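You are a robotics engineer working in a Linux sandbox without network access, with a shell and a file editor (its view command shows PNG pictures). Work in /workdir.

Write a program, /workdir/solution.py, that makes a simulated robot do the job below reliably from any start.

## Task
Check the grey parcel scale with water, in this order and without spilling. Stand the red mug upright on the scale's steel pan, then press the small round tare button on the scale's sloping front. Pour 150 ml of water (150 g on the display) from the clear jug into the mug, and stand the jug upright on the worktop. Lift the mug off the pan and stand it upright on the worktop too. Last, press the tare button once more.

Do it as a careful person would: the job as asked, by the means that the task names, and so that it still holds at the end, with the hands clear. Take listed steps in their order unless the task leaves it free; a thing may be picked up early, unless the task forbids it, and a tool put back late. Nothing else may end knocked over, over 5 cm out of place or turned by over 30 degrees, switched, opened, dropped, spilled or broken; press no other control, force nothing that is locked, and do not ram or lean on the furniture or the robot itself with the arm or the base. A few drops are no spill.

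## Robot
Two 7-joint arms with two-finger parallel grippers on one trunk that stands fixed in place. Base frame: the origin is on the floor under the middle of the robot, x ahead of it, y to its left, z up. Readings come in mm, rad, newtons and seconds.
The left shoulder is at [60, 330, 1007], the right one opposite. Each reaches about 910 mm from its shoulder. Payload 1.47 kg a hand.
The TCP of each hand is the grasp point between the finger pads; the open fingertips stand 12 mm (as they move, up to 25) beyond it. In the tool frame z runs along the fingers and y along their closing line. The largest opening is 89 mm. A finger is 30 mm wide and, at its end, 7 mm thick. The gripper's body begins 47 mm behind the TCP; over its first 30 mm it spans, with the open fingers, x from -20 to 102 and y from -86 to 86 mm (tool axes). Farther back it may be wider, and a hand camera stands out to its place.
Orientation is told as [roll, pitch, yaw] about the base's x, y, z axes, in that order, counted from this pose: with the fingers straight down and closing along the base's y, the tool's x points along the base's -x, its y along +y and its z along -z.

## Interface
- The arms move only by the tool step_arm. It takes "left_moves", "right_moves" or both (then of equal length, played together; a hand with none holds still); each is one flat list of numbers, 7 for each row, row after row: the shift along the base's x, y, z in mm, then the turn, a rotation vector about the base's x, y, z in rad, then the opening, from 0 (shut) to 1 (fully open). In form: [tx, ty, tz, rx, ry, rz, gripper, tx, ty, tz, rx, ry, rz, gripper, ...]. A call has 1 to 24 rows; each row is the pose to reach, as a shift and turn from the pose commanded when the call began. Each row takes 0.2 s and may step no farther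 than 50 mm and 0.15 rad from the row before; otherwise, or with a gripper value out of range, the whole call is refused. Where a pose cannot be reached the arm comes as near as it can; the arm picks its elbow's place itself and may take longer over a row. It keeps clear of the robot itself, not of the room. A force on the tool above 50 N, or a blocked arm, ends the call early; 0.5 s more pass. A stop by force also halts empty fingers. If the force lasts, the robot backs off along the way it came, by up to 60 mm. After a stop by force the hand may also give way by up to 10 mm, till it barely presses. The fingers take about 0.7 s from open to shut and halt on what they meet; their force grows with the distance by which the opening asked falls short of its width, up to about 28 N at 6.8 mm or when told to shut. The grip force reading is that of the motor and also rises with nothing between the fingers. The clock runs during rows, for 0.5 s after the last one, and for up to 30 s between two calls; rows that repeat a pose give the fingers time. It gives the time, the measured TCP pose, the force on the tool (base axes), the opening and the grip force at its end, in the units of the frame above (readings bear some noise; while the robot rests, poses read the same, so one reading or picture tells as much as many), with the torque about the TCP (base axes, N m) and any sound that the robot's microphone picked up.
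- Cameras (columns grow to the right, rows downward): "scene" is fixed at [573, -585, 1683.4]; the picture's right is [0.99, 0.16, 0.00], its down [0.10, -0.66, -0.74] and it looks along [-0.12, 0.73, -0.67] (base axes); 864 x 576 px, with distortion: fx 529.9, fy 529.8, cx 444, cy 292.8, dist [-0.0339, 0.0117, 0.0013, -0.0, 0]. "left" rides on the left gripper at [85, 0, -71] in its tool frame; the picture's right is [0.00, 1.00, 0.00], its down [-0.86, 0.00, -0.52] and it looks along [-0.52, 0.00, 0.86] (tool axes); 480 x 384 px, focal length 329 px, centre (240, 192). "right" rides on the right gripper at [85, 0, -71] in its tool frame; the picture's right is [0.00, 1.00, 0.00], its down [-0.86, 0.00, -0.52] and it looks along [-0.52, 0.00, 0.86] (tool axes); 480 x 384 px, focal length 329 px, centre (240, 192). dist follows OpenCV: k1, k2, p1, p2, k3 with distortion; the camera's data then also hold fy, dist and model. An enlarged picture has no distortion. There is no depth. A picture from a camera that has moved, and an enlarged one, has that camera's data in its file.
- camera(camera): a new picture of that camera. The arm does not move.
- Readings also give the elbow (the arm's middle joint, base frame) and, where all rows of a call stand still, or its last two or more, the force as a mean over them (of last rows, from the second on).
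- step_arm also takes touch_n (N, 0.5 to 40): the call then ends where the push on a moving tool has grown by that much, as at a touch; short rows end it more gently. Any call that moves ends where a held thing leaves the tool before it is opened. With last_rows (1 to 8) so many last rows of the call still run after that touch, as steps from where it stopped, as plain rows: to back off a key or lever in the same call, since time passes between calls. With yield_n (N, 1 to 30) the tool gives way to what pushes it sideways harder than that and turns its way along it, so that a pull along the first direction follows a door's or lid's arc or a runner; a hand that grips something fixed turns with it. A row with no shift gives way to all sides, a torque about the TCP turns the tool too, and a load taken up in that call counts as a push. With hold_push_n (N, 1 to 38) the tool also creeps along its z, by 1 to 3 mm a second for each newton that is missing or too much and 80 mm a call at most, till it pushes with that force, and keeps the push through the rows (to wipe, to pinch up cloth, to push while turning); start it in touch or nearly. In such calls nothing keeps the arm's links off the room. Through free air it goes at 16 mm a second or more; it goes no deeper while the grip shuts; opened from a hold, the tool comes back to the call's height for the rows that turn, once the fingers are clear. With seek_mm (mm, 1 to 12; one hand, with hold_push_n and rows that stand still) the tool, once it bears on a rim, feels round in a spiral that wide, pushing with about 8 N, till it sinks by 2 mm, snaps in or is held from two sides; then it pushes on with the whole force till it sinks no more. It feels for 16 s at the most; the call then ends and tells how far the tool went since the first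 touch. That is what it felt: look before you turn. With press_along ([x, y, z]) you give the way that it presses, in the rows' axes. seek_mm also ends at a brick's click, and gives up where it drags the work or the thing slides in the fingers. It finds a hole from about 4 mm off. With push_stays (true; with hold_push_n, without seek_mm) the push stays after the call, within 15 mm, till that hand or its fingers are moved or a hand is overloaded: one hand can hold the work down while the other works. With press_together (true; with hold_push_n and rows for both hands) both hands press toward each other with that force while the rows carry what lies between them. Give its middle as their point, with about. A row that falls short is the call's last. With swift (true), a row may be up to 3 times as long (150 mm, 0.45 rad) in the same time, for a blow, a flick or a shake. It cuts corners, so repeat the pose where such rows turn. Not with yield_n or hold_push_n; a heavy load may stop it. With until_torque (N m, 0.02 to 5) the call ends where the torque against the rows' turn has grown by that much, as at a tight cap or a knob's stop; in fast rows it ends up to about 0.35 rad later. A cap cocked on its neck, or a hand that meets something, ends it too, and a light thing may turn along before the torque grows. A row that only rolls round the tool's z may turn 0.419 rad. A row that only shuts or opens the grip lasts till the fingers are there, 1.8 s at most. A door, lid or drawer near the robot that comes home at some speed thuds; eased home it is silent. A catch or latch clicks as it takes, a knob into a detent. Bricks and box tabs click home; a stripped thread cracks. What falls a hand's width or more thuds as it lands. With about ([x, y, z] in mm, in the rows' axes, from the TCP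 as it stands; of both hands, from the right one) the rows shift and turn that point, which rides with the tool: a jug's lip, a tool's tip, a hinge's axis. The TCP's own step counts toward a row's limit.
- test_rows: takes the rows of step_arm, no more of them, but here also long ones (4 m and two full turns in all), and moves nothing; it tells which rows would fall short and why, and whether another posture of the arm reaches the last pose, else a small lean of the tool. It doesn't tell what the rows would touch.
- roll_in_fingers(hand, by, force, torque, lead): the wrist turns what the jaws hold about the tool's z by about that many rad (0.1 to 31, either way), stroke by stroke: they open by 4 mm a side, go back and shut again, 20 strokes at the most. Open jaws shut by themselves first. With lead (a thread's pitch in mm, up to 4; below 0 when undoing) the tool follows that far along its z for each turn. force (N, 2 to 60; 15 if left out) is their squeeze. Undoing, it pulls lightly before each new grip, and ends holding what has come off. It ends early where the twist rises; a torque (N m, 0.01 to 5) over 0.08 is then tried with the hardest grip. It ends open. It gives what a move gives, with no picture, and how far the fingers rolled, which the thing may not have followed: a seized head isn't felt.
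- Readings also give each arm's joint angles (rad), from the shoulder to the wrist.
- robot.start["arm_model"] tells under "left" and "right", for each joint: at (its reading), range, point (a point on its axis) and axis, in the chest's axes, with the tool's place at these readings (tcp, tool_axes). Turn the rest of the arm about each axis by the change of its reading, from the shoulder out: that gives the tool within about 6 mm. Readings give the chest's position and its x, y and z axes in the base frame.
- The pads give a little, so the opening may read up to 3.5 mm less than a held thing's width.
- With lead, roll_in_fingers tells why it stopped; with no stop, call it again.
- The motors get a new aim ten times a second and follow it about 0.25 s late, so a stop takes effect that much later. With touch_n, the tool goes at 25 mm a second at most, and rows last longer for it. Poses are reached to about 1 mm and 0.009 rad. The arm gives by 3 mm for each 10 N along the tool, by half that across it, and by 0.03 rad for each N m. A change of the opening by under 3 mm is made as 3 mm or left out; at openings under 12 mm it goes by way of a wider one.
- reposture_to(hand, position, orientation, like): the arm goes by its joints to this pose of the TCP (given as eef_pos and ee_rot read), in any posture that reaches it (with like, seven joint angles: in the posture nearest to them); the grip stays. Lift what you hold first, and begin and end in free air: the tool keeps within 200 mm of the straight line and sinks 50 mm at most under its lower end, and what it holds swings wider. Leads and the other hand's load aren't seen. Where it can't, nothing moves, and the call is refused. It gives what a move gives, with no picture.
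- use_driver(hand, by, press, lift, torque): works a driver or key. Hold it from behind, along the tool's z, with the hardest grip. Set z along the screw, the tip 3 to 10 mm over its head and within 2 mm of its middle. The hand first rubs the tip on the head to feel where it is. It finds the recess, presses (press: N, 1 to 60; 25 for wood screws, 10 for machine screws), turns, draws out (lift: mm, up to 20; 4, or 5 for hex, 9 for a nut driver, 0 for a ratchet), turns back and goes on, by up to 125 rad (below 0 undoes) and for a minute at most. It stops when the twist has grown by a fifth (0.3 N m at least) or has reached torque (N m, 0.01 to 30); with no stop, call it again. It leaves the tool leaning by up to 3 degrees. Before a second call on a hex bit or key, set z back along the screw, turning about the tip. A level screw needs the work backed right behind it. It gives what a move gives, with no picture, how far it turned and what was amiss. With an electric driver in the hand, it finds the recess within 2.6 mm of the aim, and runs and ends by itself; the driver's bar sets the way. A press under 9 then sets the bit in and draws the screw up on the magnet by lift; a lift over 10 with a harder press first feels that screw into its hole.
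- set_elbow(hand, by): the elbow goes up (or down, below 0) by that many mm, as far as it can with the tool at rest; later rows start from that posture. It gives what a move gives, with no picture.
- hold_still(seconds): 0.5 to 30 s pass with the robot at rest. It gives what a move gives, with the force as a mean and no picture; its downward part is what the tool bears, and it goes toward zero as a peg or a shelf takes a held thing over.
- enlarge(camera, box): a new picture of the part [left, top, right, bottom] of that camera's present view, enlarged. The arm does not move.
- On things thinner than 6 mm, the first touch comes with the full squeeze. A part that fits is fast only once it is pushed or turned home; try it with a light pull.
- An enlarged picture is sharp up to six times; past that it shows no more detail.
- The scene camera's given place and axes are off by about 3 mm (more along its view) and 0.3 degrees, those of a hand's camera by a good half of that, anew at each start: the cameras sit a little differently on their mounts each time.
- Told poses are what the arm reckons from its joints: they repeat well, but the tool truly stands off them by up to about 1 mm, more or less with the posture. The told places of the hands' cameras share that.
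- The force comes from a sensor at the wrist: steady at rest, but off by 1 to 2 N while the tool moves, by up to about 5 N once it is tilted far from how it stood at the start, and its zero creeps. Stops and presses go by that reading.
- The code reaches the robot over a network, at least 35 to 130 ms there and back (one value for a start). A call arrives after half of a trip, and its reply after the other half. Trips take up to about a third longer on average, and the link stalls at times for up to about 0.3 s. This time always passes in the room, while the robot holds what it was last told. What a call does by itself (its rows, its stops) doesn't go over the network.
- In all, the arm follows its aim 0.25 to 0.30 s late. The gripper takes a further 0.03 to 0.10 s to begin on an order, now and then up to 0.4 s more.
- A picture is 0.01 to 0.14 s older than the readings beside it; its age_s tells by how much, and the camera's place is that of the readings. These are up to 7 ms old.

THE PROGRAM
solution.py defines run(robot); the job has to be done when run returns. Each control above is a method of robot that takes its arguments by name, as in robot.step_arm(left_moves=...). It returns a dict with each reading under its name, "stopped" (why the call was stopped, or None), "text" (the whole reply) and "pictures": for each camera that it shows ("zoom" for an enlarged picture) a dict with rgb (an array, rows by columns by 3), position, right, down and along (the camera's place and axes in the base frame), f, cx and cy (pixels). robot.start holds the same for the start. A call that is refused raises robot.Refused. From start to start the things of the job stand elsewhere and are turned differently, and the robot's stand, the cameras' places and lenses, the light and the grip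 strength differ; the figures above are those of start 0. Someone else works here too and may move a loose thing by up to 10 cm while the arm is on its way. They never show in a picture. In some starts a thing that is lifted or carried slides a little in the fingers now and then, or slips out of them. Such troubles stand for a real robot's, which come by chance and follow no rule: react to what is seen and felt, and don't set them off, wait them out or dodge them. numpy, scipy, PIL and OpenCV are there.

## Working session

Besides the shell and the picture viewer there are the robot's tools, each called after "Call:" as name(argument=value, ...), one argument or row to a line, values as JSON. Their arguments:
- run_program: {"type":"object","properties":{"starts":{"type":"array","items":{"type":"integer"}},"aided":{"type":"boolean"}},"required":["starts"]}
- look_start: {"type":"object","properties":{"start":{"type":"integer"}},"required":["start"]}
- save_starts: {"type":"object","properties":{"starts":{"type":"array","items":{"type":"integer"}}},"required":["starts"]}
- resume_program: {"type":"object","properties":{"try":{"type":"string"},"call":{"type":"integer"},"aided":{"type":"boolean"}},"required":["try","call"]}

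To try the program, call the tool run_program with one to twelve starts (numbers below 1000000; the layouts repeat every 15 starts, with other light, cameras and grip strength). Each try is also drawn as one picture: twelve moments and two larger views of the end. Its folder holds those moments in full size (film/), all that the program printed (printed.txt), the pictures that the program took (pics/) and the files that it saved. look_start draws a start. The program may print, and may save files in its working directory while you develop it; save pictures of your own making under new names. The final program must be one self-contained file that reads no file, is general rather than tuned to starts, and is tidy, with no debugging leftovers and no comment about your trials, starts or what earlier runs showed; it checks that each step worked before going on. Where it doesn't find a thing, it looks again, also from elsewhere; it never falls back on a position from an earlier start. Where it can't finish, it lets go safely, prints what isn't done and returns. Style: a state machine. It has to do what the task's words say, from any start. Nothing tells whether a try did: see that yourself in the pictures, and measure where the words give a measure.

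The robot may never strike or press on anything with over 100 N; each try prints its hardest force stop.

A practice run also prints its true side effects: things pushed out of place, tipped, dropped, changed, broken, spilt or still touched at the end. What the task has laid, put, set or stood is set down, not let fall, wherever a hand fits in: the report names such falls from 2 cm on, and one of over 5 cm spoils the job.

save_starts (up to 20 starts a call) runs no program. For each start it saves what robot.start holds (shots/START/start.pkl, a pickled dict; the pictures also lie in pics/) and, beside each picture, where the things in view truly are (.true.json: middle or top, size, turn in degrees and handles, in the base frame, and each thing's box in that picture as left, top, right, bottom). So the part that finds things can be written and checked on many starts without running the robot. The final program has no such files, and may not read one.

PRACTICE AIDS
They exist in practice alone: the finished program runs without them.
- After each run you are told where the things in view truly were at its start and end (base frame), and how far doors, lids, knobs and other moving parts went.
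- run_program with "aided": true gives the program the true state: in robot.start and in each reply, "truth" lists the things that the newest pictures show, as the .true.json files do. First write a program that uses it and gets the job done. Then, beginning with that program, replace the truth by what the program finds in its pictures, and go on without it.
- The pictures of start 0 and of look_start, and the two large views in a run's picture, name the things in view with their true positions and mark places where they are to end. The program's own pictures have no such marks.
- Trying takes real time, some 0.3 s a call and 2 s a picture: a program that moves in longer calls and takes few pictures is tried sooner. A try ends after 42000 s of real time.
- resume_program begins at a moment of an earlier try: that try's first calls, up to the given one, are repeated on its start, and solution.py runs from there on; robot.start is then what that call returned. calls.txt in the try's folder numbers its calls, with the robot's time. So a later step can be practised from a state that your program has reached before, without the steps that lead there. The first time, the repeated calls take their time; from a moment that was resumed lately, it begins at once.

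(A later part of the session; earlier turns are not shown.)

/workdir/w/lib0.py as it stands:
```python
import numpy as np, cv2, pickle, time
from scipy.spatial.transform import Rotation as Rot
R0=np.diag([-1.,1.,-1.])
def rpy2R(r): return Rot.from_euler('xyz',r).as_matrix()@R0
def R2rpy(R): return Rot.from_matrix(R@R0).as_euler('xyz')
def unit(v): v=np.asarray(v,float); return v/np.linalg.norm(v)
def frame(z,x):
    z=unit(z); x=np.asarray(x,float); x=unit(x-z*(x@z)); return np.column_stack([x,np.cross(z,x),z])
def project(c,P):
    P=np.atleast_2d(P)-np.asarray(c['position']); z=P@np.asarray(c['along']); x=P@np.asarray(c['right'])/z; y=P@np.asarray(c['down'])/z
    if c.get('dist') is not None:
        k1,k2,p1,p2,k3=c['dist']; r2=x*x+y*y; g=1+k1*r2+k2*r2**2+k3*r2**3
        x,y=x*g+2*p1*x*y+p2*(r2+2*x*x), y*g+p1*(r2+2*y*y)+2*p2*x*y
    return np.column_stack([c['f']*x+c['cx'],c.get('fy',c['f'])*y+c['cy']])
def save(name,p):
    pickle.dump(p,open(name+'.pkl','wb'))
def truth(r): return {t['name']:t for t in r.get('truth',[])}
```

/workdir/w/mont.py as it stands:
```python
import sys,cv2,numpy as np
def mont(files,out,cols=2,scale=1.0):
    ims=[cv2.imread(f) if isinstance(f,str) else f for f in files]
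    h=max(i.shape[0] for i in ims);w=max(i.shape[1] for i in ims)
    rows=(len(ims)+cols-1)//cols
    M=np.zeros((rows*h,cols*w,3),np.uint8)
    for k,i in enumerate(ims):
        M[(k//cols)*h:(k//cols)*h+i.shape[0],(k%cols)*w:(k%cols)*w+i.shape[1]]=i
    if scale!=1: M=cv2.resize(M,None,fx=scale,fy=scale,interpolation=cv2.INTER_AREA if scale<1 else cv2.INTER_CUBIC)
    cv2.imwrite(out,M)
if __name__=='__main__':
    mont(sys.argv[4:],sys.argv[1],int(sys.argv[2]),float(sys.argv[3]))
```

```bash
cd /workdir && for f in w/build.sh w/cfg.py w/guard.py w/shadow.py w/mock.py w/mockall.sh w/resume_head.py w/data.py w/ed.py w/t_fj.py w/t_fm.py; do echo "#### $f"; cat $f; done; cat solution.py | tail -15
```

```text
#### w/build.sh
#!/bin/bash
# development build: sources + extras + real-time watchdog
cd /workdir; cat src/[a-z]_*.py "$@" w/guard.py > solution.py; python3 -m py_compile solution.py && wc -l solution.py
grep -n "^\s*while " solution.py && echo "!!! WHILE LOOP !!!"
exit 0
#### w/cfg.py

REAL_LIMIT=3300; DRY=False; WATCH_POUR=True
USE_TRUTH={'find_mug','find_jug','find_scale','find_button','fit_held_jug'}
#### w/guard.py


import faulthandler as _fh, signal as _sg, sys as _sys
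_inner_run = run
def run(robot):
    limit = globals().get('REAL_LIMIT', 1200)
    try: _fh.dump_traceback_later(limit + 60, exit=True, file=_sys.__stderr__)
    except Exception as e: print('no faulthandler', e)
    def ring(*a): raise SystemExit('WATCHDOG')
    try: _sg.signal(_sg.SIGALRM, ring); _sg.alarm(limit)
    except Exception as e: print('no alarm', e)
    try: return _inner_run(robot)
    finally:
        try: _sg.alarm(0); _fh.cancel_dump_traceback_later()
        except Exception: pass
#### w/shadow.py


# ================= development only: logging, saved views, truth in place of the finders
import pickle, time as _time, traceback
from scipy.optimize import least_squares
np.set_printoptions(precision=1,suppress=True,linewidth=220)
TRUTH={}; FRESH={}; COUNT=[0]; JOB=[None]; T0=_time.time()
def dirv(deg): a=np.radians(deg); return np.array([np.cos(a),np.sin(a),0])
class Spy:
    def __init__(s,robot): s.r=robot; s.start=robot.start; s.Refused=robot.Refused; s.note(robot.start); s.t=0
    def note(s,r):
        FRESH.clear()
        for t in r.get('truth',[]): TRUTH[t['name']]=t; FRESH[t['name']]=t
    def __getattr__(s,n):
        def call(**k):
            try: r=getattr(s.r,n)(**k)
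            except s.Refused as e: log('REFUSED',n,e); raise
            if n in('camera','enlarge'): s.note(r)
            if r.get('stopped'): log('  stop:',re.sub('the force on the tool changed.*','touch',r['stopped'])[:90])
            for l in r['text'].split('\n'):
                if l.startswith('heard'): log('  ',l)
            if n=='reposture_to':
                d=np.abs(np.subtract(r[k['hand']+'_joint angles'],k['like'])).max(); log('  reposture',k['hand'],'off by %.2f'%d)
            return r
        return call
def log(*a): print('[%6.1f|%4.0f]'%(JOB[0].rig.reading['time'] if JOB[0] else 0,_time.time()-T0),*a,flush=True)
def true_scale():
    if 'parcel scale pan' in TRUTH: p=TRUTH['parcel scale pan']; return standing(p['top'],p['yaw'])
def true_thing(name,src=None):
    t=(TRUTH if src is None else src).get({'mug':'mug','jug':'water jug'}[name])
    if t is None: return None
    return standing(np.array(t['centre'])-{'mug':19,'jug':24}[name]*dirv(t['yaw'])-[0,0,{'mug':47.3,'jug':105}[name]],t['yaw'])
def true_held(guess):
    j=TRUTH['water jug']
    def res(x):
        T=pose(rotation(x[:3])@guess[:3,:3],guess[:3,3]+x[3:])
        return np.r_[apply(T,[24,0,105])-j['centre'],apply(T,[104.5,0,134])-j['handles'][0],lean_of(T)-j['tilt'],wrap(bearing(T[:3,0])-j['yaw'])*np.cos(np.radians(j['tilt']))]
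    x=least_squares(res,np.zeros(6)+1e-3).x; return pose(rotation(x[:3])@guess[:3,:3],guess[:3,3]+x[3:])
def pack(v):
    d=dict(v.__dict__); d['layers']={}; d['rgb']=cv2.imencode('.png',v.rgb)[1]; return d
def shadow(name,truth):
    real=globals().get(name)
    def f(view,*args):
        views=view if isinstance(view,list) else [view]
        try: t=truth(view,*args) if TRUTH else None
        except Exception: t=None
        COUNT[0]+=1
        pickle.dump(dict(name=name,views=[pack(v) for v in views],args=args,truth=t,fresh=dict(FRESH),scene_error=JOB[0].eyes.scene_error.copy()),open(f'v{COUNT[0]:03d}_{name}.pkl','wb'))
        c=_time.process_time(); got=t if name in USE_TRUTH else real(view,*args); c=_time.process_time()-c
        msg='None' if got is None else str(got if np.ndim(got)<2 else got[:3,3])+(' %.0f'%heading_of(got) if np.ndim(got)==2 else '')
        if got is not None and t is not None and name not in USE_TRUTH:
            P={'fit_held_jug':LIP}.get(name,np.zeros(3))
            msg+=' ERR '+(str(got-t) if np.ndim(got)<2 else str(apply(got,P)-apply(t,P))+' %.1f deg'%np.degrees(np.linalg.norm(step_between(got,t)[1])))
        if name=='fit_held_jug' and got is not None:
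            D=inv(args[0])@got; msg+=f' tilt {lean_of(got):.1f} in hand {np.degrees(cv2.Rodrigues(D[:3,:3])[0].ravel())} bar {apply(D,HANDLE_BAR)-HANDLE_BAR}'
        log(f'  v{COUNT[0]}',name,[v.camera for v in views],msg,'%.1fs'%c)
        return got
    globals()[name]=f
shadow('find_mug',lambda v,*a:true_thing('mug'))
shadow('find_jug',lambda v,*a:true_thing('jug'))
shadow('find_scale',lambda v,*a:true_scale())
shadow('find_button',lambda v,S:np.array(TRUTH['parcel scale tare button']['handles'][0]))
shadow('fit_held_jug',lambda vs,nom,g:true_held(g) if vs else None)
_read=read_display
def read_display(view,scale):
    g=_read(view,scale); COUNT[0]+=1
    pickle.dump(dict(name='read_display',views=[pack(view)],args=(scale,),truth=g),open(f'v{COUNT[0]:03d}_read_display.pkl','wb'))
    j=JOB[0]; extra=''
    if j.load=='jug' and j.held is not None: extra='tilt %.2f  Fz %.1f'%(lean_of(j.rig.tool(j.way.hand)@j.held),j.rig.read(j.way.hand,'contact_force')[2])
    log(f'  v{COUNT[0]} display',view.camera,g,extra); return g
def traced(name,after=None):
    inner=getattr(Job,name)
    def f(self,*a,**k):
        JOB[0]=self; c=_time.process_time()
        if name in STATES: log('==',name)
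        r=inner(self,*a,**k)
        if after: log('  ',name,after(self,r,a),'cpu %.0f'%(_time.process_time()-c))
        return r
    setattr(Job,name,f)
for _n in STATES: traced(_n)
traced('begin',lambda j,w,a:f"{w.hand} cost {w.cost:.1f} open {w.opening} pitch {90-lean_of(j.rig.aim[w.hand]@turn(X,180)):.0f} heading {getattr(w,'heading',0):.0f} q {j.rig.joints(w.hand)}")
traced('pick_up',lambda j,r,a:f"weight {r:.1f} width {j.rig.width(j.way.hand)}")
traced('look_from',lambda j,r,a:r)
traced('lower',lambda j,r,a:f"{j.rig.aim[j.way.hand][2,3]-a[0][2,3]:.1f} over rest, F {j.rig.read(j.way.hand,'contact_force')}")
_release=Job.release
def _rel(self,p): log('   release F',self.rig.read(self.way.hand,'contact_force'),'unladen %.1f'%self.unladen,'dz %.1f'%(self.rig.aim[self.way.hand][2,3]-self.trail[0][2,3])); _release(self,p)
Job.release=_rel
if DRY:
    def _dry(self):
        log('== dry pour; water %.0f'%self.water); self.tilt_to(55); self.poured=True; return 'stand_jug'
    Job.pour=_dry
elif WATCH_POUR:
    _tilt=Job.tilt_to; N=[0]
    def _t(self,tilt,degrees=3.0):
        _tilt(self,tilt,degrees); N[0]+=1
        if N[0]%4==0 and tilt>66:
            tool=self.rig.tool(self.way.hand); lip=apply(tool@self.held,LIP)
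            v=self.eyes.picture('scene',lip,90); cv2.imwrite(f'pour_{N[0]:02d}.png',v.rgb[:,:,::-1])
            if 'water jug' in FRESH:
                J=true_held(tool@self.held); log('   true tilt %.1f'%lean_of(J),'lip off (jug heading axes)',apply(turn(Z,-self.way.heading),apply(J,LIP)-apply(self.things['mug'],MUG_HEIGHT*Z)),'water %.0f'%self.water)
    Job.tilt_to=_t
_job_run=run
def run(robot): return _job_run(Spy(robot))
#### w/mock.py
# kinematic stand-in for the robot: checks that a build runs to its end before it goes to the simulator
import sys,pickle,json,numpy as np,time,types
sys.path.insert(0,'/workdir/w'); from tools import true,dirv
ns={}; exec(compile(open(sys.argv[2] if len(sys.argv)>2 else '/workdir/solution.py').read(),'solution.py','exec'),ns); N=types.SimpleNamespace(**ns)
ns['pickle']=types.SimpleNamespace(dump=lambda *a:0); ns['pack']=lambda v:0; ns['open']=lambda *a:0
ns['USE_TRUTH']={'find_mug','find_jug','find_scale','find_button','fit_held_jug'}
s=int(sys.argv[1]); st=pickle.load(open(f'/workdir/shots/{s}/start.pkl','rb')); T=true(s)
Rot=N.Rotation; FD=N.FINGERS_DOWN
class Mock:
    class Refused(Exception): pass
    def __init__(m):
        m.start=st; m.r=dict(st,stopped=None,text=''); m.arms={h:N.Arm(st,h) for h in N.HANDS}; m.held=None; m.tare=0; m.water=0; m.onset=75; m.gap=(999,0)
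        p=T['parcel scale pan']; m.S=N.standing([*p['top'][:2],1015],p['yaw'])
        m.P={n:N.standing(np.array(T[k]['centre'])-o*dirv(T[k]['yaw'])-[0,0,z],T[k]['yaw']) for n,k,o,z in(('mug','mug',19,47.3),('jug','water jug',24,105))}
        st['truth']=m.truth()
    def truth(m):
        d=lambda k,P,c,h:dict(name=k,centre=N.apply(P,c),yaw=N.bearing(P[:3,0]),tilt=N.lean_of(P),handles=[N.apply(P,h)])
        return [d('mug',m.P['mug'],[19,0,47.3],[54,0,55]),d('water jug',m.P['jug'],[24,0,105],[104.5,0,134]),dict(name='parcel scale pan',top=m.S[:3,3],yaw=N.heading_of(m.S)),dict(name='parcel scale tare button',handles=[N.apply(m.S,N.BUTTON)])]
    def gross(m): return (300+m.water)*(abs(m.P['mug'][2,3]-1015)<8)
    def set(m,h,q,dt):
        P=m.arms[h].forward(q)[0][0]; m.r['time']+=dt
        m.r[h+'_joint angles']=list(np.ravel(q)); m.r[h+'_eef_pos']=list(P[:3,3]); m.r[h+'_ee_rot']=list(Rot.from_matrix(P[:3,:3]@FD).as_euler('xyz')); F=0
        if m.held and m.held[0]==h:
            n=m.held[1]; m.P[n]=P@m.held[2]; l=N.apply(N.inv(m.S),m.P[n][:3,3]); ground=1015 if abs(l[0])<150 and abs(l[1])<112 else 910
            F=-{'mug':3,'jug':12}[n]+3*max(0,ground-N.apply(m.P[n],N.circle(45,0,12))[:,2].min())
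        elif m.r[h+'_gripper_width']<1:
            d=N.apply(N.inv(m.S),N.apply(P,[0,0,25]))-N.BUTTON
            if np.linalg.norm(d)<25: F=max(0,-3*(d@N.SLOPE))
        m.r[h+'_contact_force']=[0,0,F]; m.flow(dt); return P,F
    def flow(m,dt):
        for _ in range(10): m.water+=dt/10*2.2*max(0,N.lean_of(m.P['jug'])-m.onset-m.water/30)**1.8
    def fresh(m): m.r=dict(m.r,stopped=None,text='')
    def reposture_to(m,hand,position,orientation,like): m.fresh(); m.set(hand,np.array(like),2); return m.r
    def hold_still(m,seconds): m.fresh(); m.r['time']+=seconds+.5; m.flow(seconds+.5); return m.r
    def camera(m,camera):
        p=dict(st['pictures'][camera]); m.flow(.1)
        if camera!='scene': C=m.arms[camera].forward(np.array(m.r[camera+'_joint angles']))[0][0]@N.CAMERA_MOUNT; p.update(position=C[:3,3],right=C[:3,0],down=C[:3,1],along=C[:3,2])
        return dict(stopped=None,text='',pictures={camera:p,'zoom':p},truth=m.truth())
    def enlarge(m,camera,box): return m.camera(camera)
    def step_arm(m,touch_n=50,**k):
        m.fresh()
        for h in N.HANDS:
            if h+'_moves' in k:
                q=np.array([m.r[h+'_joint angles']]); P0=m.arms[h].forward(q)[0][0]; rows=np.reshape(k[h+'_moves'],(-1,7)); assert len(rows)<=24; F0=m.r[h+'_contact_force'][2]
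                d=np.diff(np.vstack([np.zeros(7),rows]),axis=0); assert np.linalg.norm(d[:,:3],axis=1).max()<=50 and np.linalg.norm(d[:,3:6],axis=1).max()<=.155,d
                for r in rows:
                    q,miss=m.arms[h].solve(N.pose(N.rotation(r[3:6])@P0[:3,:3],P0[:3,3]+r[:3]),q,6); P,F=m.set(h,q,.2)
                    if miss[0]>3: m.r['text']='out of reach'; break
                    if F-F0>touch_n:
                        m.r['stopped']='touch'
                        if not m.held: m.tare=m.gross(); m.r['text']='heard: click'
                        break
                m.r['time']+=.5; m.flow(.5)
                if r[6]>0: m.r[h+'_gripper_width']=89*r[6]; m.held=None if m.held and m.held[0]==h else m.held
                elif not m.held:
                    w=0
                    for n,c,rad,wd in(('mug',[0,0,80],48,78),('jug',N.HANDLE_BAR,10,17)):
                        dd=np.linalg.norm(N.apply(m.P[n],c)-P[:3,3])
                        if dd<rad: m.held=(h,n,N.inv(P)@m.P[n]); w=4 if n=='mug' and dd>25 else wd
                    m.r[h+'_gripper_width']=w
        return m.r
M=Mock(); ns['_read']=lambda v,S:int(5*round((M.gross()-M.tare)/5))
t=time.time(); ns['run'](M); print('mock ended after %.0f s, robot time %.0f'%(time.time()-t,M.r['time']))
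#### w/mockall.sh
#!/bin/bash
cd /tmp/mock; cp /workdir/solution.py s.py
for s in ${@:-$(seq 0 14)}; do echo $s; done | OMP_NUM_THREADS=1 xargs -P2 -I{} sh -c 'timeout 200 python3 /workdir/w/mock.py {} s.py > m{}.txt 2>&1'
for s in ${@:-$(seq 0 14)}; do echo "$s: rep $(grep -c reposture m$s.txt) look $(grep look_from m$s.txt | sed 's/.*look_from \(.\).*/\1/' | tr -d '\n') | $(grep begin m$s.txt | head -5| sed 's/.*begin \(.\)[a-z]* cost \([0-9.]*\) open \([0-9]*\) pitch \([-0-9]*\).*/\1\2o\3p\4/' | tr '\n' ' ') | $(grep -v '^\[' m$s.txt | sed 's/The scale is checked./OK/;s/mock ended after//' | uniq | tail -5 | cut -c1-110 | tr '\n' ';')"; done
#### w/resume_head.py


def resumed(robot,s):
    st=pickle.load(open(f'/workdir/shots/{s}/start.pkl','rb'))
    robot.start['pictures']=st['pictures']; robot.start.setdefault('arm_model',st['arm_model'])
    return Spy(robot)
#### w/data.py
exec(open('/workdir/w/dev.py').read())
np.set_printoptions(precision=1,suppress=True,linewidth=220)
def unpack(d):
    v=View.__new__(View); v.__dict__.update(d); v.rgb=cv2.imdecode(d['rgb'],1); v.layers={}; return v
def sample(f):
    d=pickle.load(open(f,'rb')); d['views']=[unpack(v) for v in d['views']]; d['tag']=f.split('/')[-2].replace('_start','s')+'/'+f.split('/')[-1][1:4]; return d
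def files(name,runs='0[1-9]*'): return sorted(glob.glob(f'/workdir/runs/{runs}/v???_{name}.pkl'))
def draw(v,P,col=(0,255,0),im=None,k=1):
    im=cv2.resize(v.rgb[:,:,::-1],None,fx=k,fy=k,interpolation=cv2.INTER_CUBIC) if im is None else im
    for u in v.project(np.reshape(P,(-1,3))):
        if np.all(np.abs(u)<5000): cv2.circle(im,tuple(int(round(a)) for a in (u*k-.5)*16),14,col,-1,cv2.LINE_AA,4)
    return im
def fit(im,h=256):
    return cv2.resize(im,(int(im.shape[1]*h/im.shape[0]),h),interpolation=cv2.INTER_AREA)
def label(im,t): cv2.putText(im,t,(3,12),0,.42,(0,0,0),3); cv2.putText(im,t,(3,12),0,.42,(0,255,255)); return im
_ME={}
def calibrate(d):
    s=int(d['tag'].split('s')[1].split('/')[0])
    for v in d['views']:
        if v.camera in HANDS:
            if (s,v.camera) not in _ME: _ME[s,v.camera]=mount_error(start(s)['pictures'][v.camera])
            v.place=v.place@inv(CAMERA_MOUNT)@shift(-_ME[s,v.camera])@CAMERA_MOUNT
    return d
def layout(s):
    d=json.load(open(f'/workdir/shots/{s}/pics/000_scene.true.json')); d=d if isinstance(d,list) else d['things']
    d={t['name']:t for t in d}; P=true_poses(d); P['button']=np.array(d['parcel scale tare button']['handles'][0]) if 'parcel scale tare button' in d else None
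    if s%15==4 and 'scale' in P: P['scale']=P['scale']@turn(Y,-2.85)
    return P
def start_of(d): return int(d['tag'].split('s')[1].split('/')[0])
#### w/ed.py
def sub(f,a,b):
    f='/workdir/'+f; s=open(f).read(); assert s.count(a)==1,(f,a[:60],s.count(a)); open(f,'w').write(s.replace(a,b))
def between(f,a,b,new):
    f='/workdir/'+f; s=open(f).read(); assert s.count(a)==1,(f,a,s.count(a)); i=s.index(a); j=s.index(b,i+1) if b else len(s); open(f,'w').write(s[:i]+new+s[j:])
#### w/t_fj.py
exec(open('/workdir/w/data.py').read())
rng=np.random.default_rng(1); out=[]
for f in files('find_jug'):
    d=calibrate(sample(f)); v=d['views'][0]; T=d['truth']; fr=d['fresh'].get('water jug')
    if fr is None or fr.get('tilt',0)>3: continue
    g=standing(T[:3,3]+[*rng.uniform(-70,70,2),rng.uniform(-3,3)],rng.uniform(0,360))
    t=time.time(); r=find_jug(v,g); t=time.time()-t
    if r is None: print(d['tag'],v.camera,'None'); continue
    sp=agreement([v],jug_spout,r.pose,r.pose[None],2.5)
    e=r.pose[:3,3]-T[:3,3]; out.append((v.camera=='scene',*e,wrap(heading_of(r.pose)-heading_of(T))))
    if np.linalg.norm(e)>(12 if v.camera=='scene' else 5) or abs(out[-1][-1])>3 or r.score<.6 or sp[0][0]<.6: print(d['tag'],v.camera,e,'%.1f'%out[-1][-1],'score %.2f share %.2f spout %.2f %.2f  %.2fs'%(r.score,r.share,sp[0][0],sp[1],t))
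out=np.array(out)
for k in (0,1): o=out[out[:,0]==k][:,1:]; print(len(o),'median',np.median(o,0),'abs 90%',np.percentile(np.abs(o),90,0))
#### w/t_fm.py
exec(open('/workdir/w/data.py').read())
RUNS='0[1-9]*'
for a in sys.argv[1:]: exec(a)
_bf=best_fit; LAST=[None]
def best_fit(*a,**k): LAST[0]=_bf(*a,**k); return LAST[0]
rng=np.random.default_rng(1); out=[]
for f in files('find_mug',RUNS):
    d=calibrate(sample(f)); v=d['views'][0]; T=d['truth']; fr=d['fresh'].get('mug')
    if fr is None: continue
    g=standing(T[:3,3]+[*rng.uniform(-1,1,2)*rng.choice([5,60]),0],heading_of(T)+rng.uniform(-10,10))
    first=d['tag'].endswith('001')
    t=time.time(); r=find_mug(v,np.arange(640,1100,60),25) if first else find_mug(v,(910,1015),4,g); t=time.time()-t; F=LAST[0]
    if r is None: print(d['tag'],v.camera,'None'); continue
    if fr['tilt']>5 or is_lying(r): print(d['tag'],v.camera,'lying',is_lying(r),apply(r,[19,0,47.5])-fr['centre'],apply(r,[54,0,55])-fr['handles'][0],'%.2f %.1fs'%(F.score,t)); continue
    e=r[:3,3]-T[:3,3]; out.append((2 if first else v.camera=='scene',*e,wrap(heading_of(r)-heading_of(T)),F.score*10,t))
    if np.linalg.norm(e)>(20 if v.camera=='scene' else 4.5) or abs(out[-1][4])>15 or F.score<.5: print(d['tag'],v.camera,e,'%.1f'%out[-1][4],'score %.2f share %.2f  %.2fs'%(F.score,F.share,t))
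for s in [*range(15),*range(105,145)]:
    v=View(start(s)['pictures']['scene'],'scene'); d=json.load(open(f'shots/{s}/pics/000_scene.true.json')); d=d if isinstance(d,list) else d['things']
    T=true_poses({t['name']:t for t in d})['mug']; t=time.time(); r=find_mug(v,np.arange(640,1100,60),25); t=time.time()-t; F=LAST[0]
    if r is None: print(s,'None'); continue
    e=r[:3,3]-T[:3,3]; out.append((2,*e,wrap(heading_of(r)-heading_of(T)),F.score*10,t))
    if np.linalg.norm(e)>30 or F.score<.5: print(s,e,'%.1f'%out[-1][4],'score %.2f share %.2f  %.2fs'%(F.score,F.share,t))
out=np.array(out)
for k in (0,1,2): o=out[out[:,0]==k][:,1:]; print(len(o),'median',np.median(o,0),'abs 90%',np.percentile(np.abs(o),90,0))


import faulthandler as _fh, signal as _sg, sys as _sys
_inner_run = run
def run(robot):
    limit = globals().get('REAL_LIMIT', 1200)
    try: _fh.dump_traceback_later(limit + 60, exit=True, file=_sys.__stderr__)
    except Exception as e: print('no faulthandler', e)
    def ring(*a): raise SystemExit('WATCHDOG')
    try: _sg.signal(_sg.SIGALRM, ring); _sg.alarm(limit)
    except Exception as e: print('no alarm', e)
    try: return _inner_run(robot)
    finally:
        try: _sg.alarm(0); _fh.cancel_dump_traceback_later()
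        except Exception: pass
```

```bash
cd /workdir && ls runs | tr '\n' ' '; for r in runs/019_start1 runs/019_start2 runs/019_start5 runs/019_start10 runs/019_start12; do echo "### $r"; grep -E "display.*tilt|weight|true tilt|poured" $r/printed.txt | sed -E 's/\|[ 0-9]*\]//; s/v[0-9]+ display//; s/ +/ /g; s/lip off \(jug heading axes\)//' | tr '\n' ';' | cut -c1-3000; echo; done
```

```text
002_start1 002_start2 002_start9 003_start2 004_start2 005_start2 006_start2 007_start2 008_start2 009_start0 010_start1 011_start1 012_start1 013_start1 014_start0 014_start12 015_start0 015_start12 016_start0 016_start13 016_start14 016_start3 016_start6 016_start8 017_start6 018_start6 019_start1 019_start10 019_start11 019_start12 019_start2 019_start5 020_start11 ### runs/019_start1
[ 37.7 pick_up weight 3.2 width 78.4 cpu 0;[ 118.0 pick_up weight 12.2 width 20.0 cpu 0;[ 131.6 scene 0 tilt 51.01 Fz -11.1;[ 134.1 scene 0 tilt 61.00 Fz -10.9;[ 135.8 scene 0 tilt 70.15 Fz -11.5;[ 136.7 scene 0 tilt 71.65 Fz -11.2;[ 137.6 scene 0 tilt 73.19 Fz -11.4;[ 138.5 true tilt 73.9  [ 8.8 1.9 21.3] water 354;[ 138.5 scene 0 tilt 74.21 Fz -11.2;[ 139.5 scene 0 tilt 75.40 Fz -11.1;[ 140.4 scene 0 tilt 76.67 Fz -11.1;[ 141.3 scene 0 tilt 77.90 Fz -11.2;[ 142.2 true tilt 78.8  [ 8.7 -0.3 21.3] water 354;[ 142.2 scene 15 tilt 78.90 Fz -11.0;[ 143.2 scene 30 tilt 80.22 Fz -11.1;[ 144.1 scene 50 tilt 81.16 Fz -10.6;[ 145.0 scene 70 tilt 82.27 Fz -10.6;[ 145.9 true tilt 83.0  [ 9.3 -0.3 21. ] water 354;[ 145.9 scene 90 tilt 82.95 Fz -10.3;[ 147.0 scene 110 tilt 83.25 Fz -9.9;[ 147.9 scene 125 tilt 83.68 Fz -9.8;[ 148.8 scene 135 tilt 83.80 Fz -9.9;[ 149.7 true tilt 83.5  [ 9.1 -0.2 21.5] water 354;[ 149.7 scene 145 tilt 83.80 Fz -9.9;[ 152.5 scene 150 tilt 69.72 Fz -9.8;[ 154.2 scene 150 tilt 55.60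 Fz -9.8;150 g poured;[ 226.1 pick_up weight 4.8 width 78.0 cpu 0;

### runs/019_start2
[ 47.7 pick_up weight 2.8 width 12.4 cpu 0;[ 121.7 pick_up weight 12.2 width 17.2 cpu 0;[ 133.1 right 0 tilt 51.71 Fz -11.6;[ 136.0 right 0 tilt 59.82 Fz -12.1;[ 137.8 right 0 tilt 70.32 Fz -12.4;[ 139.0 right 0 tilt 71.68 Fz -12.3;[ 139.9 right 0 tilt 72.69 Fz -11.6;[ 141.0 true tilt 74.0  [ 9.1 -1.9 23.1] water 354;[ 141.0 right 0 tilt 74.06 Fz -12.3;[ 142.1 right 0 tilt 75.07 Fz -12.2;[ 143.0 right 0 tilt 76.42 Fz -12.2;[ 144.0 right 0 tilt 77.43 Fz -12.1;[ 144.9 true tilt 78.9  [ 8.5 1.7 22.2] water 354;[ 144.9 right 15 tilt 78.69 Fz -11.9;[ 146.0 right 30 tilt 79.99 Fz -12.0;[ 147.0 right 45 tilt 80.82 Fz -11.9;[ 148.7 right 85 tilt 82.03 Fz -11.4;[ 149.7 true tilt 82.8  [ 8.9 0.5 21.7] water 354;[ 149.7 right 105 tilt 82.83 Fz -11.2;[ 150.9 right 120 tilt 82.83 Fz -11.4;[ 151.8 right 130 tilt 83.12 Fz -11.1;[ 152.8 right 140 tilt 83.25 Fz -11.1;[ 154.3 true tilt 69.8  [10.7 -2.8 20.6] water 354;[ 155.6 right 140 tilt 69.16 Fz -10.7;[ 157.5 right 140 tilt 80.96 Fz -10.6;[ 158.4 right 140 tilt 81.39 Fz -10.3;[ 159.4 right 140 tilt 81.69 Fz -10.8;[ 160.3 true tilt 82.0  [ 8.5 -2.3 22.7] water 354;[ 160.3 right 140 tilt 82.11 Fz -11.0;[ 161.4 right 145 tilt 82.55 Fz -10.7;[ 162.3 right 145 tilt 82.84 Fz -10.6;[ 163.4 right 150 tilt 83.25 Fz -10.7;[ 165.1 true tilt 69.3  [ 9.3 -2.6 21.2] water 354;[ 166.3 right 155 tilt 69.20 Fz -10.5;[ 168.2 right 155 tilt 55.47 Fz -10.7;155 g poured;[ 239.3 pick_up weight 4.6 width 79.2 cpu 0;

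### runs/019_start5
[ 39.5 pick_up weight 3.0 width 79.2 cpu 0;[ 104.6 pick_up weight 12.4 width 18.1 cpu 0;[ 111.8 scene 0 tilt 50.89 Fz -12.8;[ 114.2 scene 0 tilt 61.10 Fz -12.5;[ 115.6 scene 0 tilt 69.66 Fz -12.6;[ 116.5 scene 0 tilt 70.97 Fz -12.8;[ 117.4 scene 0 tilt 72.17 Fz -12.8;[ 118.5 true tilt 73.0  [ 7.2 -0.1 22.2] water 374;[ 118.5 scene 0 tilt 73.65 Fz -12.7;[ 119.5 scene 0 tilt 74.69 Fz -12.8;[ 120.4 scene 0 tilt 75.76 Fz -13.0;[ 121.3 scene 10 tilt 77.05 Fz -12.7;[ 123.0 true tilt 78.0  [ 8.7 1.3 20.5] water 374;[ 123.0 scene 45 tilt 78.58 Fz -12.6;[ 124.0 scene 55 tilt 79.44 Fz -12.2;[ 125.7 scene 90 tilt 80.21 Fz -11.9;[ 126.7 scene 105 tilt 81.08 Fz -12.3;[ 127.6 true tilt 80.9  [ 7.2 -1. 20.7] water 374;[ 127.6 scene 125 tilt 81.30 Fz -11.5;[ 128.7 scene 135 tilt 81.30 Fz -11.4;[ 131.6 scene 140 tilt 67.34 Fz -11.1;[ 133.3 scene 140 tilt 78.93 Fz -11.3;[ 134.2 true tilt 78.8  [ 6.8 -0.2 22.3] water 374;[ 134.2 scene 140 tilt 79.69 Fz -11.8;[ 135.2 scene 140 tilt 80.04 Fz -11.7;[ 136.1 scene 140 tilt 80.04 Fz -11.5;[ 137.0 scene 140 tilt 80.37 Fz -11.7;[ 137.9 true tilt 80.0  [ 6.8 -1.1 21.5] water 374;[ 137.9 scene 145 tilt 80.78 Fz -11.4;[ 139.0 scene 145 tilt 81.33 Fz -11.3;[ 139.9 scene 150 tilt 81.66 Fz -11.4;[ 143.2 scene 155 tilt 67.66 Fz -11.0;[ 145.1 scene 155 tilt 55.59 Fz -10.9;155 g poured;[ 201.3 pick_up weight 4.9 width 79.2 cpu 0;

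### runs/019_start10
[ 38.5 pick_up weight 3.2 width 78.7 cpu 0;[ 114.3 pick_up weight 12.6 width 18.9 cpu 0;[ 121.8 scene 0 tilt 49.10 Fz -11.1;[ 124.3 scene 0 tilt 59.82 Fz -10.9;[ 125.9 scene 0 tilt 68.90 Fz -11.4;[ 126.8 scene 0 tilt 70.26 Fz -11.5;[ 127.7 scene 0 tilt 71.46 Fz -10.7;[ 128.7 true tilt 73.0  [ 7.8 0.8 22.2] water 394;[ 128.7 scene 0 tilt 72.77 Fz -11.0;[ 129.7 scene 0 tilt 73.89 Fz -11.0;[ 130.6 scene 0 tilt 75.16 Fz -11.1;[ 131.5 scene 0 tilt 76.13 Fz -11.0;[ 132.4 true tilt 77.7  [ 7.9 -0.3 21.9] water 394;[ 132.4 scene 15 tilt 77.66 Fz -10.5;[ 133.6 scene 30 tilt 78.83 Fz -11.1;[ 134.5 scene 45 tilt 79.68 Fz -11.0;[ 135.4 scene 60 tilt 80.65 Fz -9.9;[ 136.3 true tilt 81.0  [ 6.8 -11. 23.8] water 394;[ 136.3 scene 85 tilt 81.75 Fz -10.3;[ 137.4 scene 105 tilt 82.34 Fz -10.0;[ 138.3 scene 125 tilt 82.55 Fz -10.1;[ 139.3 scene 135 tilt 82.55 Fz -9.8;[ 140.8 true tilt 68.9  [ 10.3 -12.4 21.2] water 394;[ 141.9 scene 140 tilt 68.57 Fz -9.5;[ 143.7 scene 140 tilt 80.56 Fz -10.1;[ 144.6 scene 140 tilt 81.15 Fz -10.0;[ 145.5 scene 140 tilt 81.36 Fz -9.8;[ 146.4 true tilt 81.2  [ 7. -12.4 23.4] water 394;[ 146.4 scene 140 tilt 81.76 Fz -9.8;[ 147.4 scene 145 tilt 81.76 Fz -9.9;[ 148.4 scene 145 tilt 82.16 Fz -10.0;[ 149.3 scene 150 tilt 82.46 Fz -10.0;[ 151.0 true tilt 67.9  [ 8.2 -12.8 23.4] water 394;[ 152.1 scene 155 tilt 68.72 Fz -9.8;[ 153.8 scene 155 tilt 55.40 Fz -9.9;155 g poured;[ 234.1 pick_up weight 4.7 width 78.7 cpu 0;

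### runs/019_start12
[ 40.6 pick_up weight 2.9 width 78.1 cpu 0;[ 112.4 pick_up weight 12.1 width 17.7 cpu 0;[ 119.0 scene 0 tilt 50.97 Fz -10.4;[ 121.6 scene 0 tilt 59.96 Fz -10.2;[ 123.5 scene 0 tilt 70.47 Fz -10.7;[ 124.5 scene 0 tilt 71.76 Fz -10.6;[ 125.5 scene 0 tilt 72.83 Fz -10.5;[ 126.5 true tilt 74.0  [ 8.4 2. 21.5] water 343;[ 126.5 scene 0 tilt 74.05 Fz -10.6;[ 127.6 scene 0 tilt 75.15 Fz -10.6;[ 129.4 scene 20 tilt 76.52 Fz -10.3;[ 130.3 scene 30 tilt 77.67 Fz -10.1;[ 131.5 true tilt 78.8  [ 8. 1.9 23.4] water 343;[ 131.5 scene 55 tilt 78.84 Fz -10.2;[ 133.4 scene 90 tilt 79.89 Fz -9.7;[ 134.4 scene 105 tilt 80.49 Fz -9.3;[ 135.3 scene 120 tilt 80.88 Fz -9.3;[ 136.3 true tilt 80.7  [ 7.6 -2. 23.1] water 343;[ 136.3 scene 135 tilt 80.99 Fz -9.5;[ 139.4 scene 135 tilt 67.05 Fz -9.0;[ 141.2 scene 135 tilt 78.65 Fz -9.1;[ 142.1 scene 135 tilt 79.14 Fz -9.2;[ 143.1 true tilt 76.9  [ 3.9 9.1 27.3] water 343;[ 143.1 scene 135 tilt 79.63 Fz -9.0;[ 144.2 scene 135 tilt 80.15 Fz -9.3;[ 145.2 scene 135 tilt 80.38 Fz -9.0;[ 146.1 scene 135 tilt 80.75 Fz -8.8;[ 147.1 true tilt 77.8  [ 2.9 10.9 27.8] water 343;[ 147.1 scene 135 tilt 81.25 Fz -8.8;[ 148.2 scene 135 tilt 81.42 Fz -9.0;[ 149.2 scene 135 tilt 81.86 Fz -9.1;[ 150.3 scene 135 tilt 82.25 Fz -9.1;[ 151.3 true tilt 79.0  [ 1.6 9. 27.6] water 343;[ 151.3 scene 135 tilt 82.40 Fz -9.0;[ 152.5 scene 140 tilt 82.95 Fz -9.3;[ 153.5 scene 140 tilt 83.37 Fz -9.1;[ 154.5 scene 140 tilt 83.32 Fz -9.0;[ 155.4 true tilt 80.8  [ 3.1 10.9 27. ] water 343;[ 155.4 scene 145 tilt 83.86 Fz -8.9;[ 156.5 scene 150 tilt 84.18 Fz -8.9;[ 159.5 scene 150 tilt 70.21 Fz -8.8;[ 162.5 scene 155 tilt 55.03 Fz -8.7;155 g poured;[ 248.9 pick_up weight 4.7 width 78.4 cpu 0;
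```

```bash
cd /workdir && cat w/dev.py w/tools.py w/t_fs.py; grep -h "fit_held_jug" runs/01[69]_*/printed.txt | cut -c1-170
```

```text
import sys,glob,json,pickle,time
sys.path.insert(0,'/workdir/w')
from mont import mont
import tools
from tools import load,true,dirv,rect
src=''.join(open(f).read() for f in sorted(glob.glob('/workdir/src/[a-z]_*.py')))
exec(compile(src,'SRC','exec'))
def start(s): return pickle.load(open(f'/workdir/shots/{s}/start.pkl','rb'))
def true_poses(T):
    out={}
    if 'parcel scale pan' in T: p=T['parcel scale pan']; out['scale']=standing(p['top'],p['yaw'])
    if 'mug' in T: m=T['mug']; out['mug']=standing(np.array(m['centre'])-19*dirv(m['yaw'])-[0,0,47.3],m['yaw'])
    if 'water jug' in T: j=T['water jug']; out['jug']=standing(np.array(j['centre'])-24*dirv(j['yaw'])-[0,0,105],j['yaw'])
    return out
import json,cv2,numpy as np,sys,pickle,glob
sys.path.insert(0,'/workdir/w')
from lib0 import *
from mont import mont
def load(f):
    f=f[:-4] if f.endswith('.png') else f
    c=json.load(open(f+'.json'))
    for k in ('position','right','down','along'): c[k]=np.array(c[k])
    c['rgb']=cv2.imread(f+'.png')[:,:,::-1].copy(); return c
def rect(c,o,u,v,ur,vr,s=2,grid=20):
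    U,V=np.meshgrid(np.arange(ur[0],ur[1],1/s),np.arange(vr[1],vr[0],-1/s))
    P=np.array(o)+U[...,None]*np.array(u)+V[...,None]*np.array(v)
    uv=project(c,P.reshape(-1,3)).reshape(*U.shape,2).astype(np.float32)-0.5
    im=cv2.remap(c['rgb'][:,:,::-1].copy(),uv[...,0],uv[...,1],cv2.INTER_CUBIC)
    if grid:
        ov=im.copy()
        for a in range(int(np.ceil(ur[0]/grid))*grid,int(ur[1]),grid):
            x=int(round((a-ur[0])*s)); cv2.line(ov,(x,0),(x,im.shape[0]),(0,255,255),1); cv2.putText(im,str(a),(x+1,10),0,.33,(0,255,255)); cv2.putText(ov,str(a),(x+1,10),0,.33,(0,255,255))
        for a in range(int(np.ceil(vr[0]/grid))*grid,int(vr[1]),grid):
            y=int(round((vr[1]-a)*s)); cv2.line(ov,(0,y),(im.shape[1],y),(0,255,255),1); cv2.putText(im,str(a),(1,y-1),0,.33,(0,255,255)); cv2.putText(ov,str(a),(1,y-1),0,.33,(0,255,255))
        im=cv2.addWeighted(im,.7,ov,.3,0)
    return im
def true(s):
    T={}
    for c in ['left','right','scene']:
        for t in json.load(open(f'/workdir/shots/{s}/pics/000_{c}.true.json'))['things']: T[t['name']]=t
    return T
def dirv(deg): a=np.radians(deg); return np.array([np.cos(a),np.sin(a),0])
Z=np.array([0,0,1.])
def scale_frame(s):
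    p=true(s)['parcel scale pan']; r=dirv(p['yaw']); return np.array(p['top']),r,np.cross(Z,r)
exec(open('/workdir/w/data.py').read())
ZE=12
for a in sys.argv[1:]: exec(a)
_bf=best_fit; LAST=[None,None]
def best_fit(f,*a,**k): LAST[0]=_bf(f,*a,**k); LAST[1]=f; return LAST[0]
rng=np.random.default_rng(1); out=[]; wrong=[]; ims=[]
def one(tag,v,s):
    L=layout(s); S=L['scale']; t=time.time(); r=find_scale(v,L['mug'][:3,3]+[0,0,rng.uniform(-ZE,ZE)],8); t=time.time()-t; F=LAST[0]
    wrong.extend(f.score for f in LAST[1] if np.linalg.norm(f.pose[:3,3]-S[:3,3])>40 and f.share>.5)
    if r is None: print(tag,'None'); return
    d,w=step_between(S,r); w=np.degrees(S[:3,:3].T@w); out.append((*d,*w,F.score*10,t))
    if np.linalg.norm(d)>20 or np.abs(w).max()>2 or F.score<.55:
        print(tag,d,w,'%.2f %.2f'%(F.score,F.share)); ims.append(label(fit(draw(v,apply(r,np.vstack([c.points for c in scale_edges(apply(inv(r),v.eye))]))),400),tag))
for s in [*range(15),*range(105,145)]: one(str(s),View(start(s)['pictures']['scene'],'scene'),s)
for f in files('find_scale')[::2]: d=sample(f); one(d['tag'],d['views'][0],start_of(d))
o=np.array(out); print(len(o),'median',np.median(o,0),'abs 90%',np.percentile(np.abs(o),90,0)); print('wrong',np.sort(wrong)[-8:]*10,'right',np.sort(o[:,6])[:12])
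if ims: mont(ims[:12],'w/a.png',3)
[ 115.0| 201]   v22 fit_held_jug ['scene'] [ 558.3  186.8 1103.8] -97 tilt 49.1 in hand [-0.5 -3.1  3.8] bar [ 1.3  1.  -0.4] 0.0s
[ 117.9| 217]   v24 fit_held_jug ['scene'] [ 558.1  169.7 1094.7] -101 tilt 60.9 in hand [-2.8 -3.1  3.6] bar [0.7 1.  0.3] 0.0s
[ 104.1| 182]   v22 fit_held_jug ['scene'] [ 454.8  333.6 1105.7] -202 tilt 50.8 in hand [ 0.9 -5.1 -0.5] bar [ 0.3 -1.   0.7] 0.0s
[ 106.5| 188]   v24 fit_held_jug ['scene'] [ 445.3  341.6 1094.5] -203 tilt 60.0 in hand [-0.2 -4.3 -1. ] bar [ 1.  -1.6  0.5] 0.0s
[ 100.9| 172]   v22 fit_held_jug ['scene'] [ 473.9  321.5 1103.6] -203 tilt 50.7 in hand [ 0.2 -5.1 -0.3] bar [0.9 0.9 1.1] 0.0s
[ 109.1| 193]   v24 fit_held_jug ['scene', 'right'] [ 464.   330.9 1092.7] -204 tilt 60.9 in hand [-0.5 -5.4 -0.2] bar [0.7 0.6 1.4] 0.0s
[ 114.2| 194]   v22 fit_held_jug ['scene'] [ 509.3  353.4 1104.1] -196 tilt 50.7 in hand [ 2.5 -5.1  2.2] bar [ 0.7 -6.5 -1. ] 0.0s
[ 116.8| 201]   v24 fit_held_jug ['scene'] [ 497.9  350.  1093.6] -199 tilt 60.0 in hand [ 3.4 -4.1  2. ] bar [ 0.5 -6.8 -1.7] 0.0s
[ 114.5| 207]   v22 fit_held_jug ['scene'] [ 517.1  404.4 1105.7] -217 tilt 49.7 in hand [-1.8 -4.  -3.8] bar [ 1.8 -0.4  0.1] 0.0s
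[ 123.6| 274]   v24 fit_held_jug ['scene', 'right'] [ 505.   412.4 1093.3] -212 tilt 59.8 in hand [-0.6 -3.5 -3.6] bar [ 2.  -1.  -0.6] 0.0s
[ 170.6| 290]   v30 fit_held_jug ['scene'] [ 515.4  421.1 1104.3] -234 tilt 49.2 in hand [-0.3 -3.2 -3.6] bar [ 1.3 -0.5 -0.4] 0.0s
[ 173.4| 297]   v32 fit_held_jug ['scene'] [ 507.   435.8 1093.8] -230 tilt 60.6 in hand [ 1.2 -3.  -3.2] bar [ 1.4 -0.8 -1.1] 0.0s
[ 131.6| 201]   v22 fit_held_jug ['scene'] [ 472.6  372.3 1104.4] -197 tilt 51.0 in hand [-0.7 -5.  -0.2] bar [ 0.8 -0.6  0. ] 0.0s
[ 134.1| 207]   v24 fit_held_jug ['scene'] [ 459.3  374.4 1093.9] -197 tilt 61.0 in hand [-0.7 -4.6 -0.5] bar [ 0.5 -0.2  0. ] 0.0s
[ 121.8| 181]   v22 fit_held_jug ['scene'] [ 524.   411.8 1103.8] -232 tilt 49.1 in hand [ 2.1 -3.  -2.7] bar [ 1.3 -0.8 -0.8] 0.0s
[ 124.3| 187]   v24 fit_held_jug ['scene'] [ 523.   431.2 1094.4] -233 tilt 59.8 in hand [ 1.  -2.5 -2.6] bar [ 1.8  0.  -0.9] 0.0s
[ 119.0| 180]   v22 fit_held_jug ['scene'] [ 614.3   18.1 1105.3] -120 tilt 51.0 in hand [-3.  -5.2 -3.8] bar [ 1.8  5.5 -1. ] 0.0s
[ 121.6| 194]   v24 fit_held_jug ['scene'] [ 605.1   12.3 1092.6] -116 tilt 60.0 in hand [-3.1 -4.5 -3.8] bar [ 1.6  5.6 -1.9] 0.0s
[ 127.3| 190]   v24 fit_held_jug ['scene'] [ 560.6  135.1 1104.6] -142 tilt 51.2 in hand [-1.8 -5.4 -0.4] bar [1.4 1.3 0.6] 0.0s
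[ 136.0| 210]   v26 fit_held_jug ['right', 'scene'] [ 554.8  127.2 1093.4] -140 tilt 59.8 in hand [-1.1 -4.3 -0.4] bar [1.1 0.5 0.1] 0.0s
[ 111.8| 167]   v22 fit_held_jug ['scene'] [ 768.7  356.1 1103.8] -253 tilt 50.9 in hand [-0.2 -4.9  0. ] bar [ 1.  -0.3  0.1] 0.0s
[ 114.2| 183]   v24 fit_held_jug ['scene'] [ 763.5  368.4 1094. ] -253 tilt 61.1 in hand [-0.3 -5.2 -0.1] bar [ 0.8 -0.3  0.2] 0.0s
```

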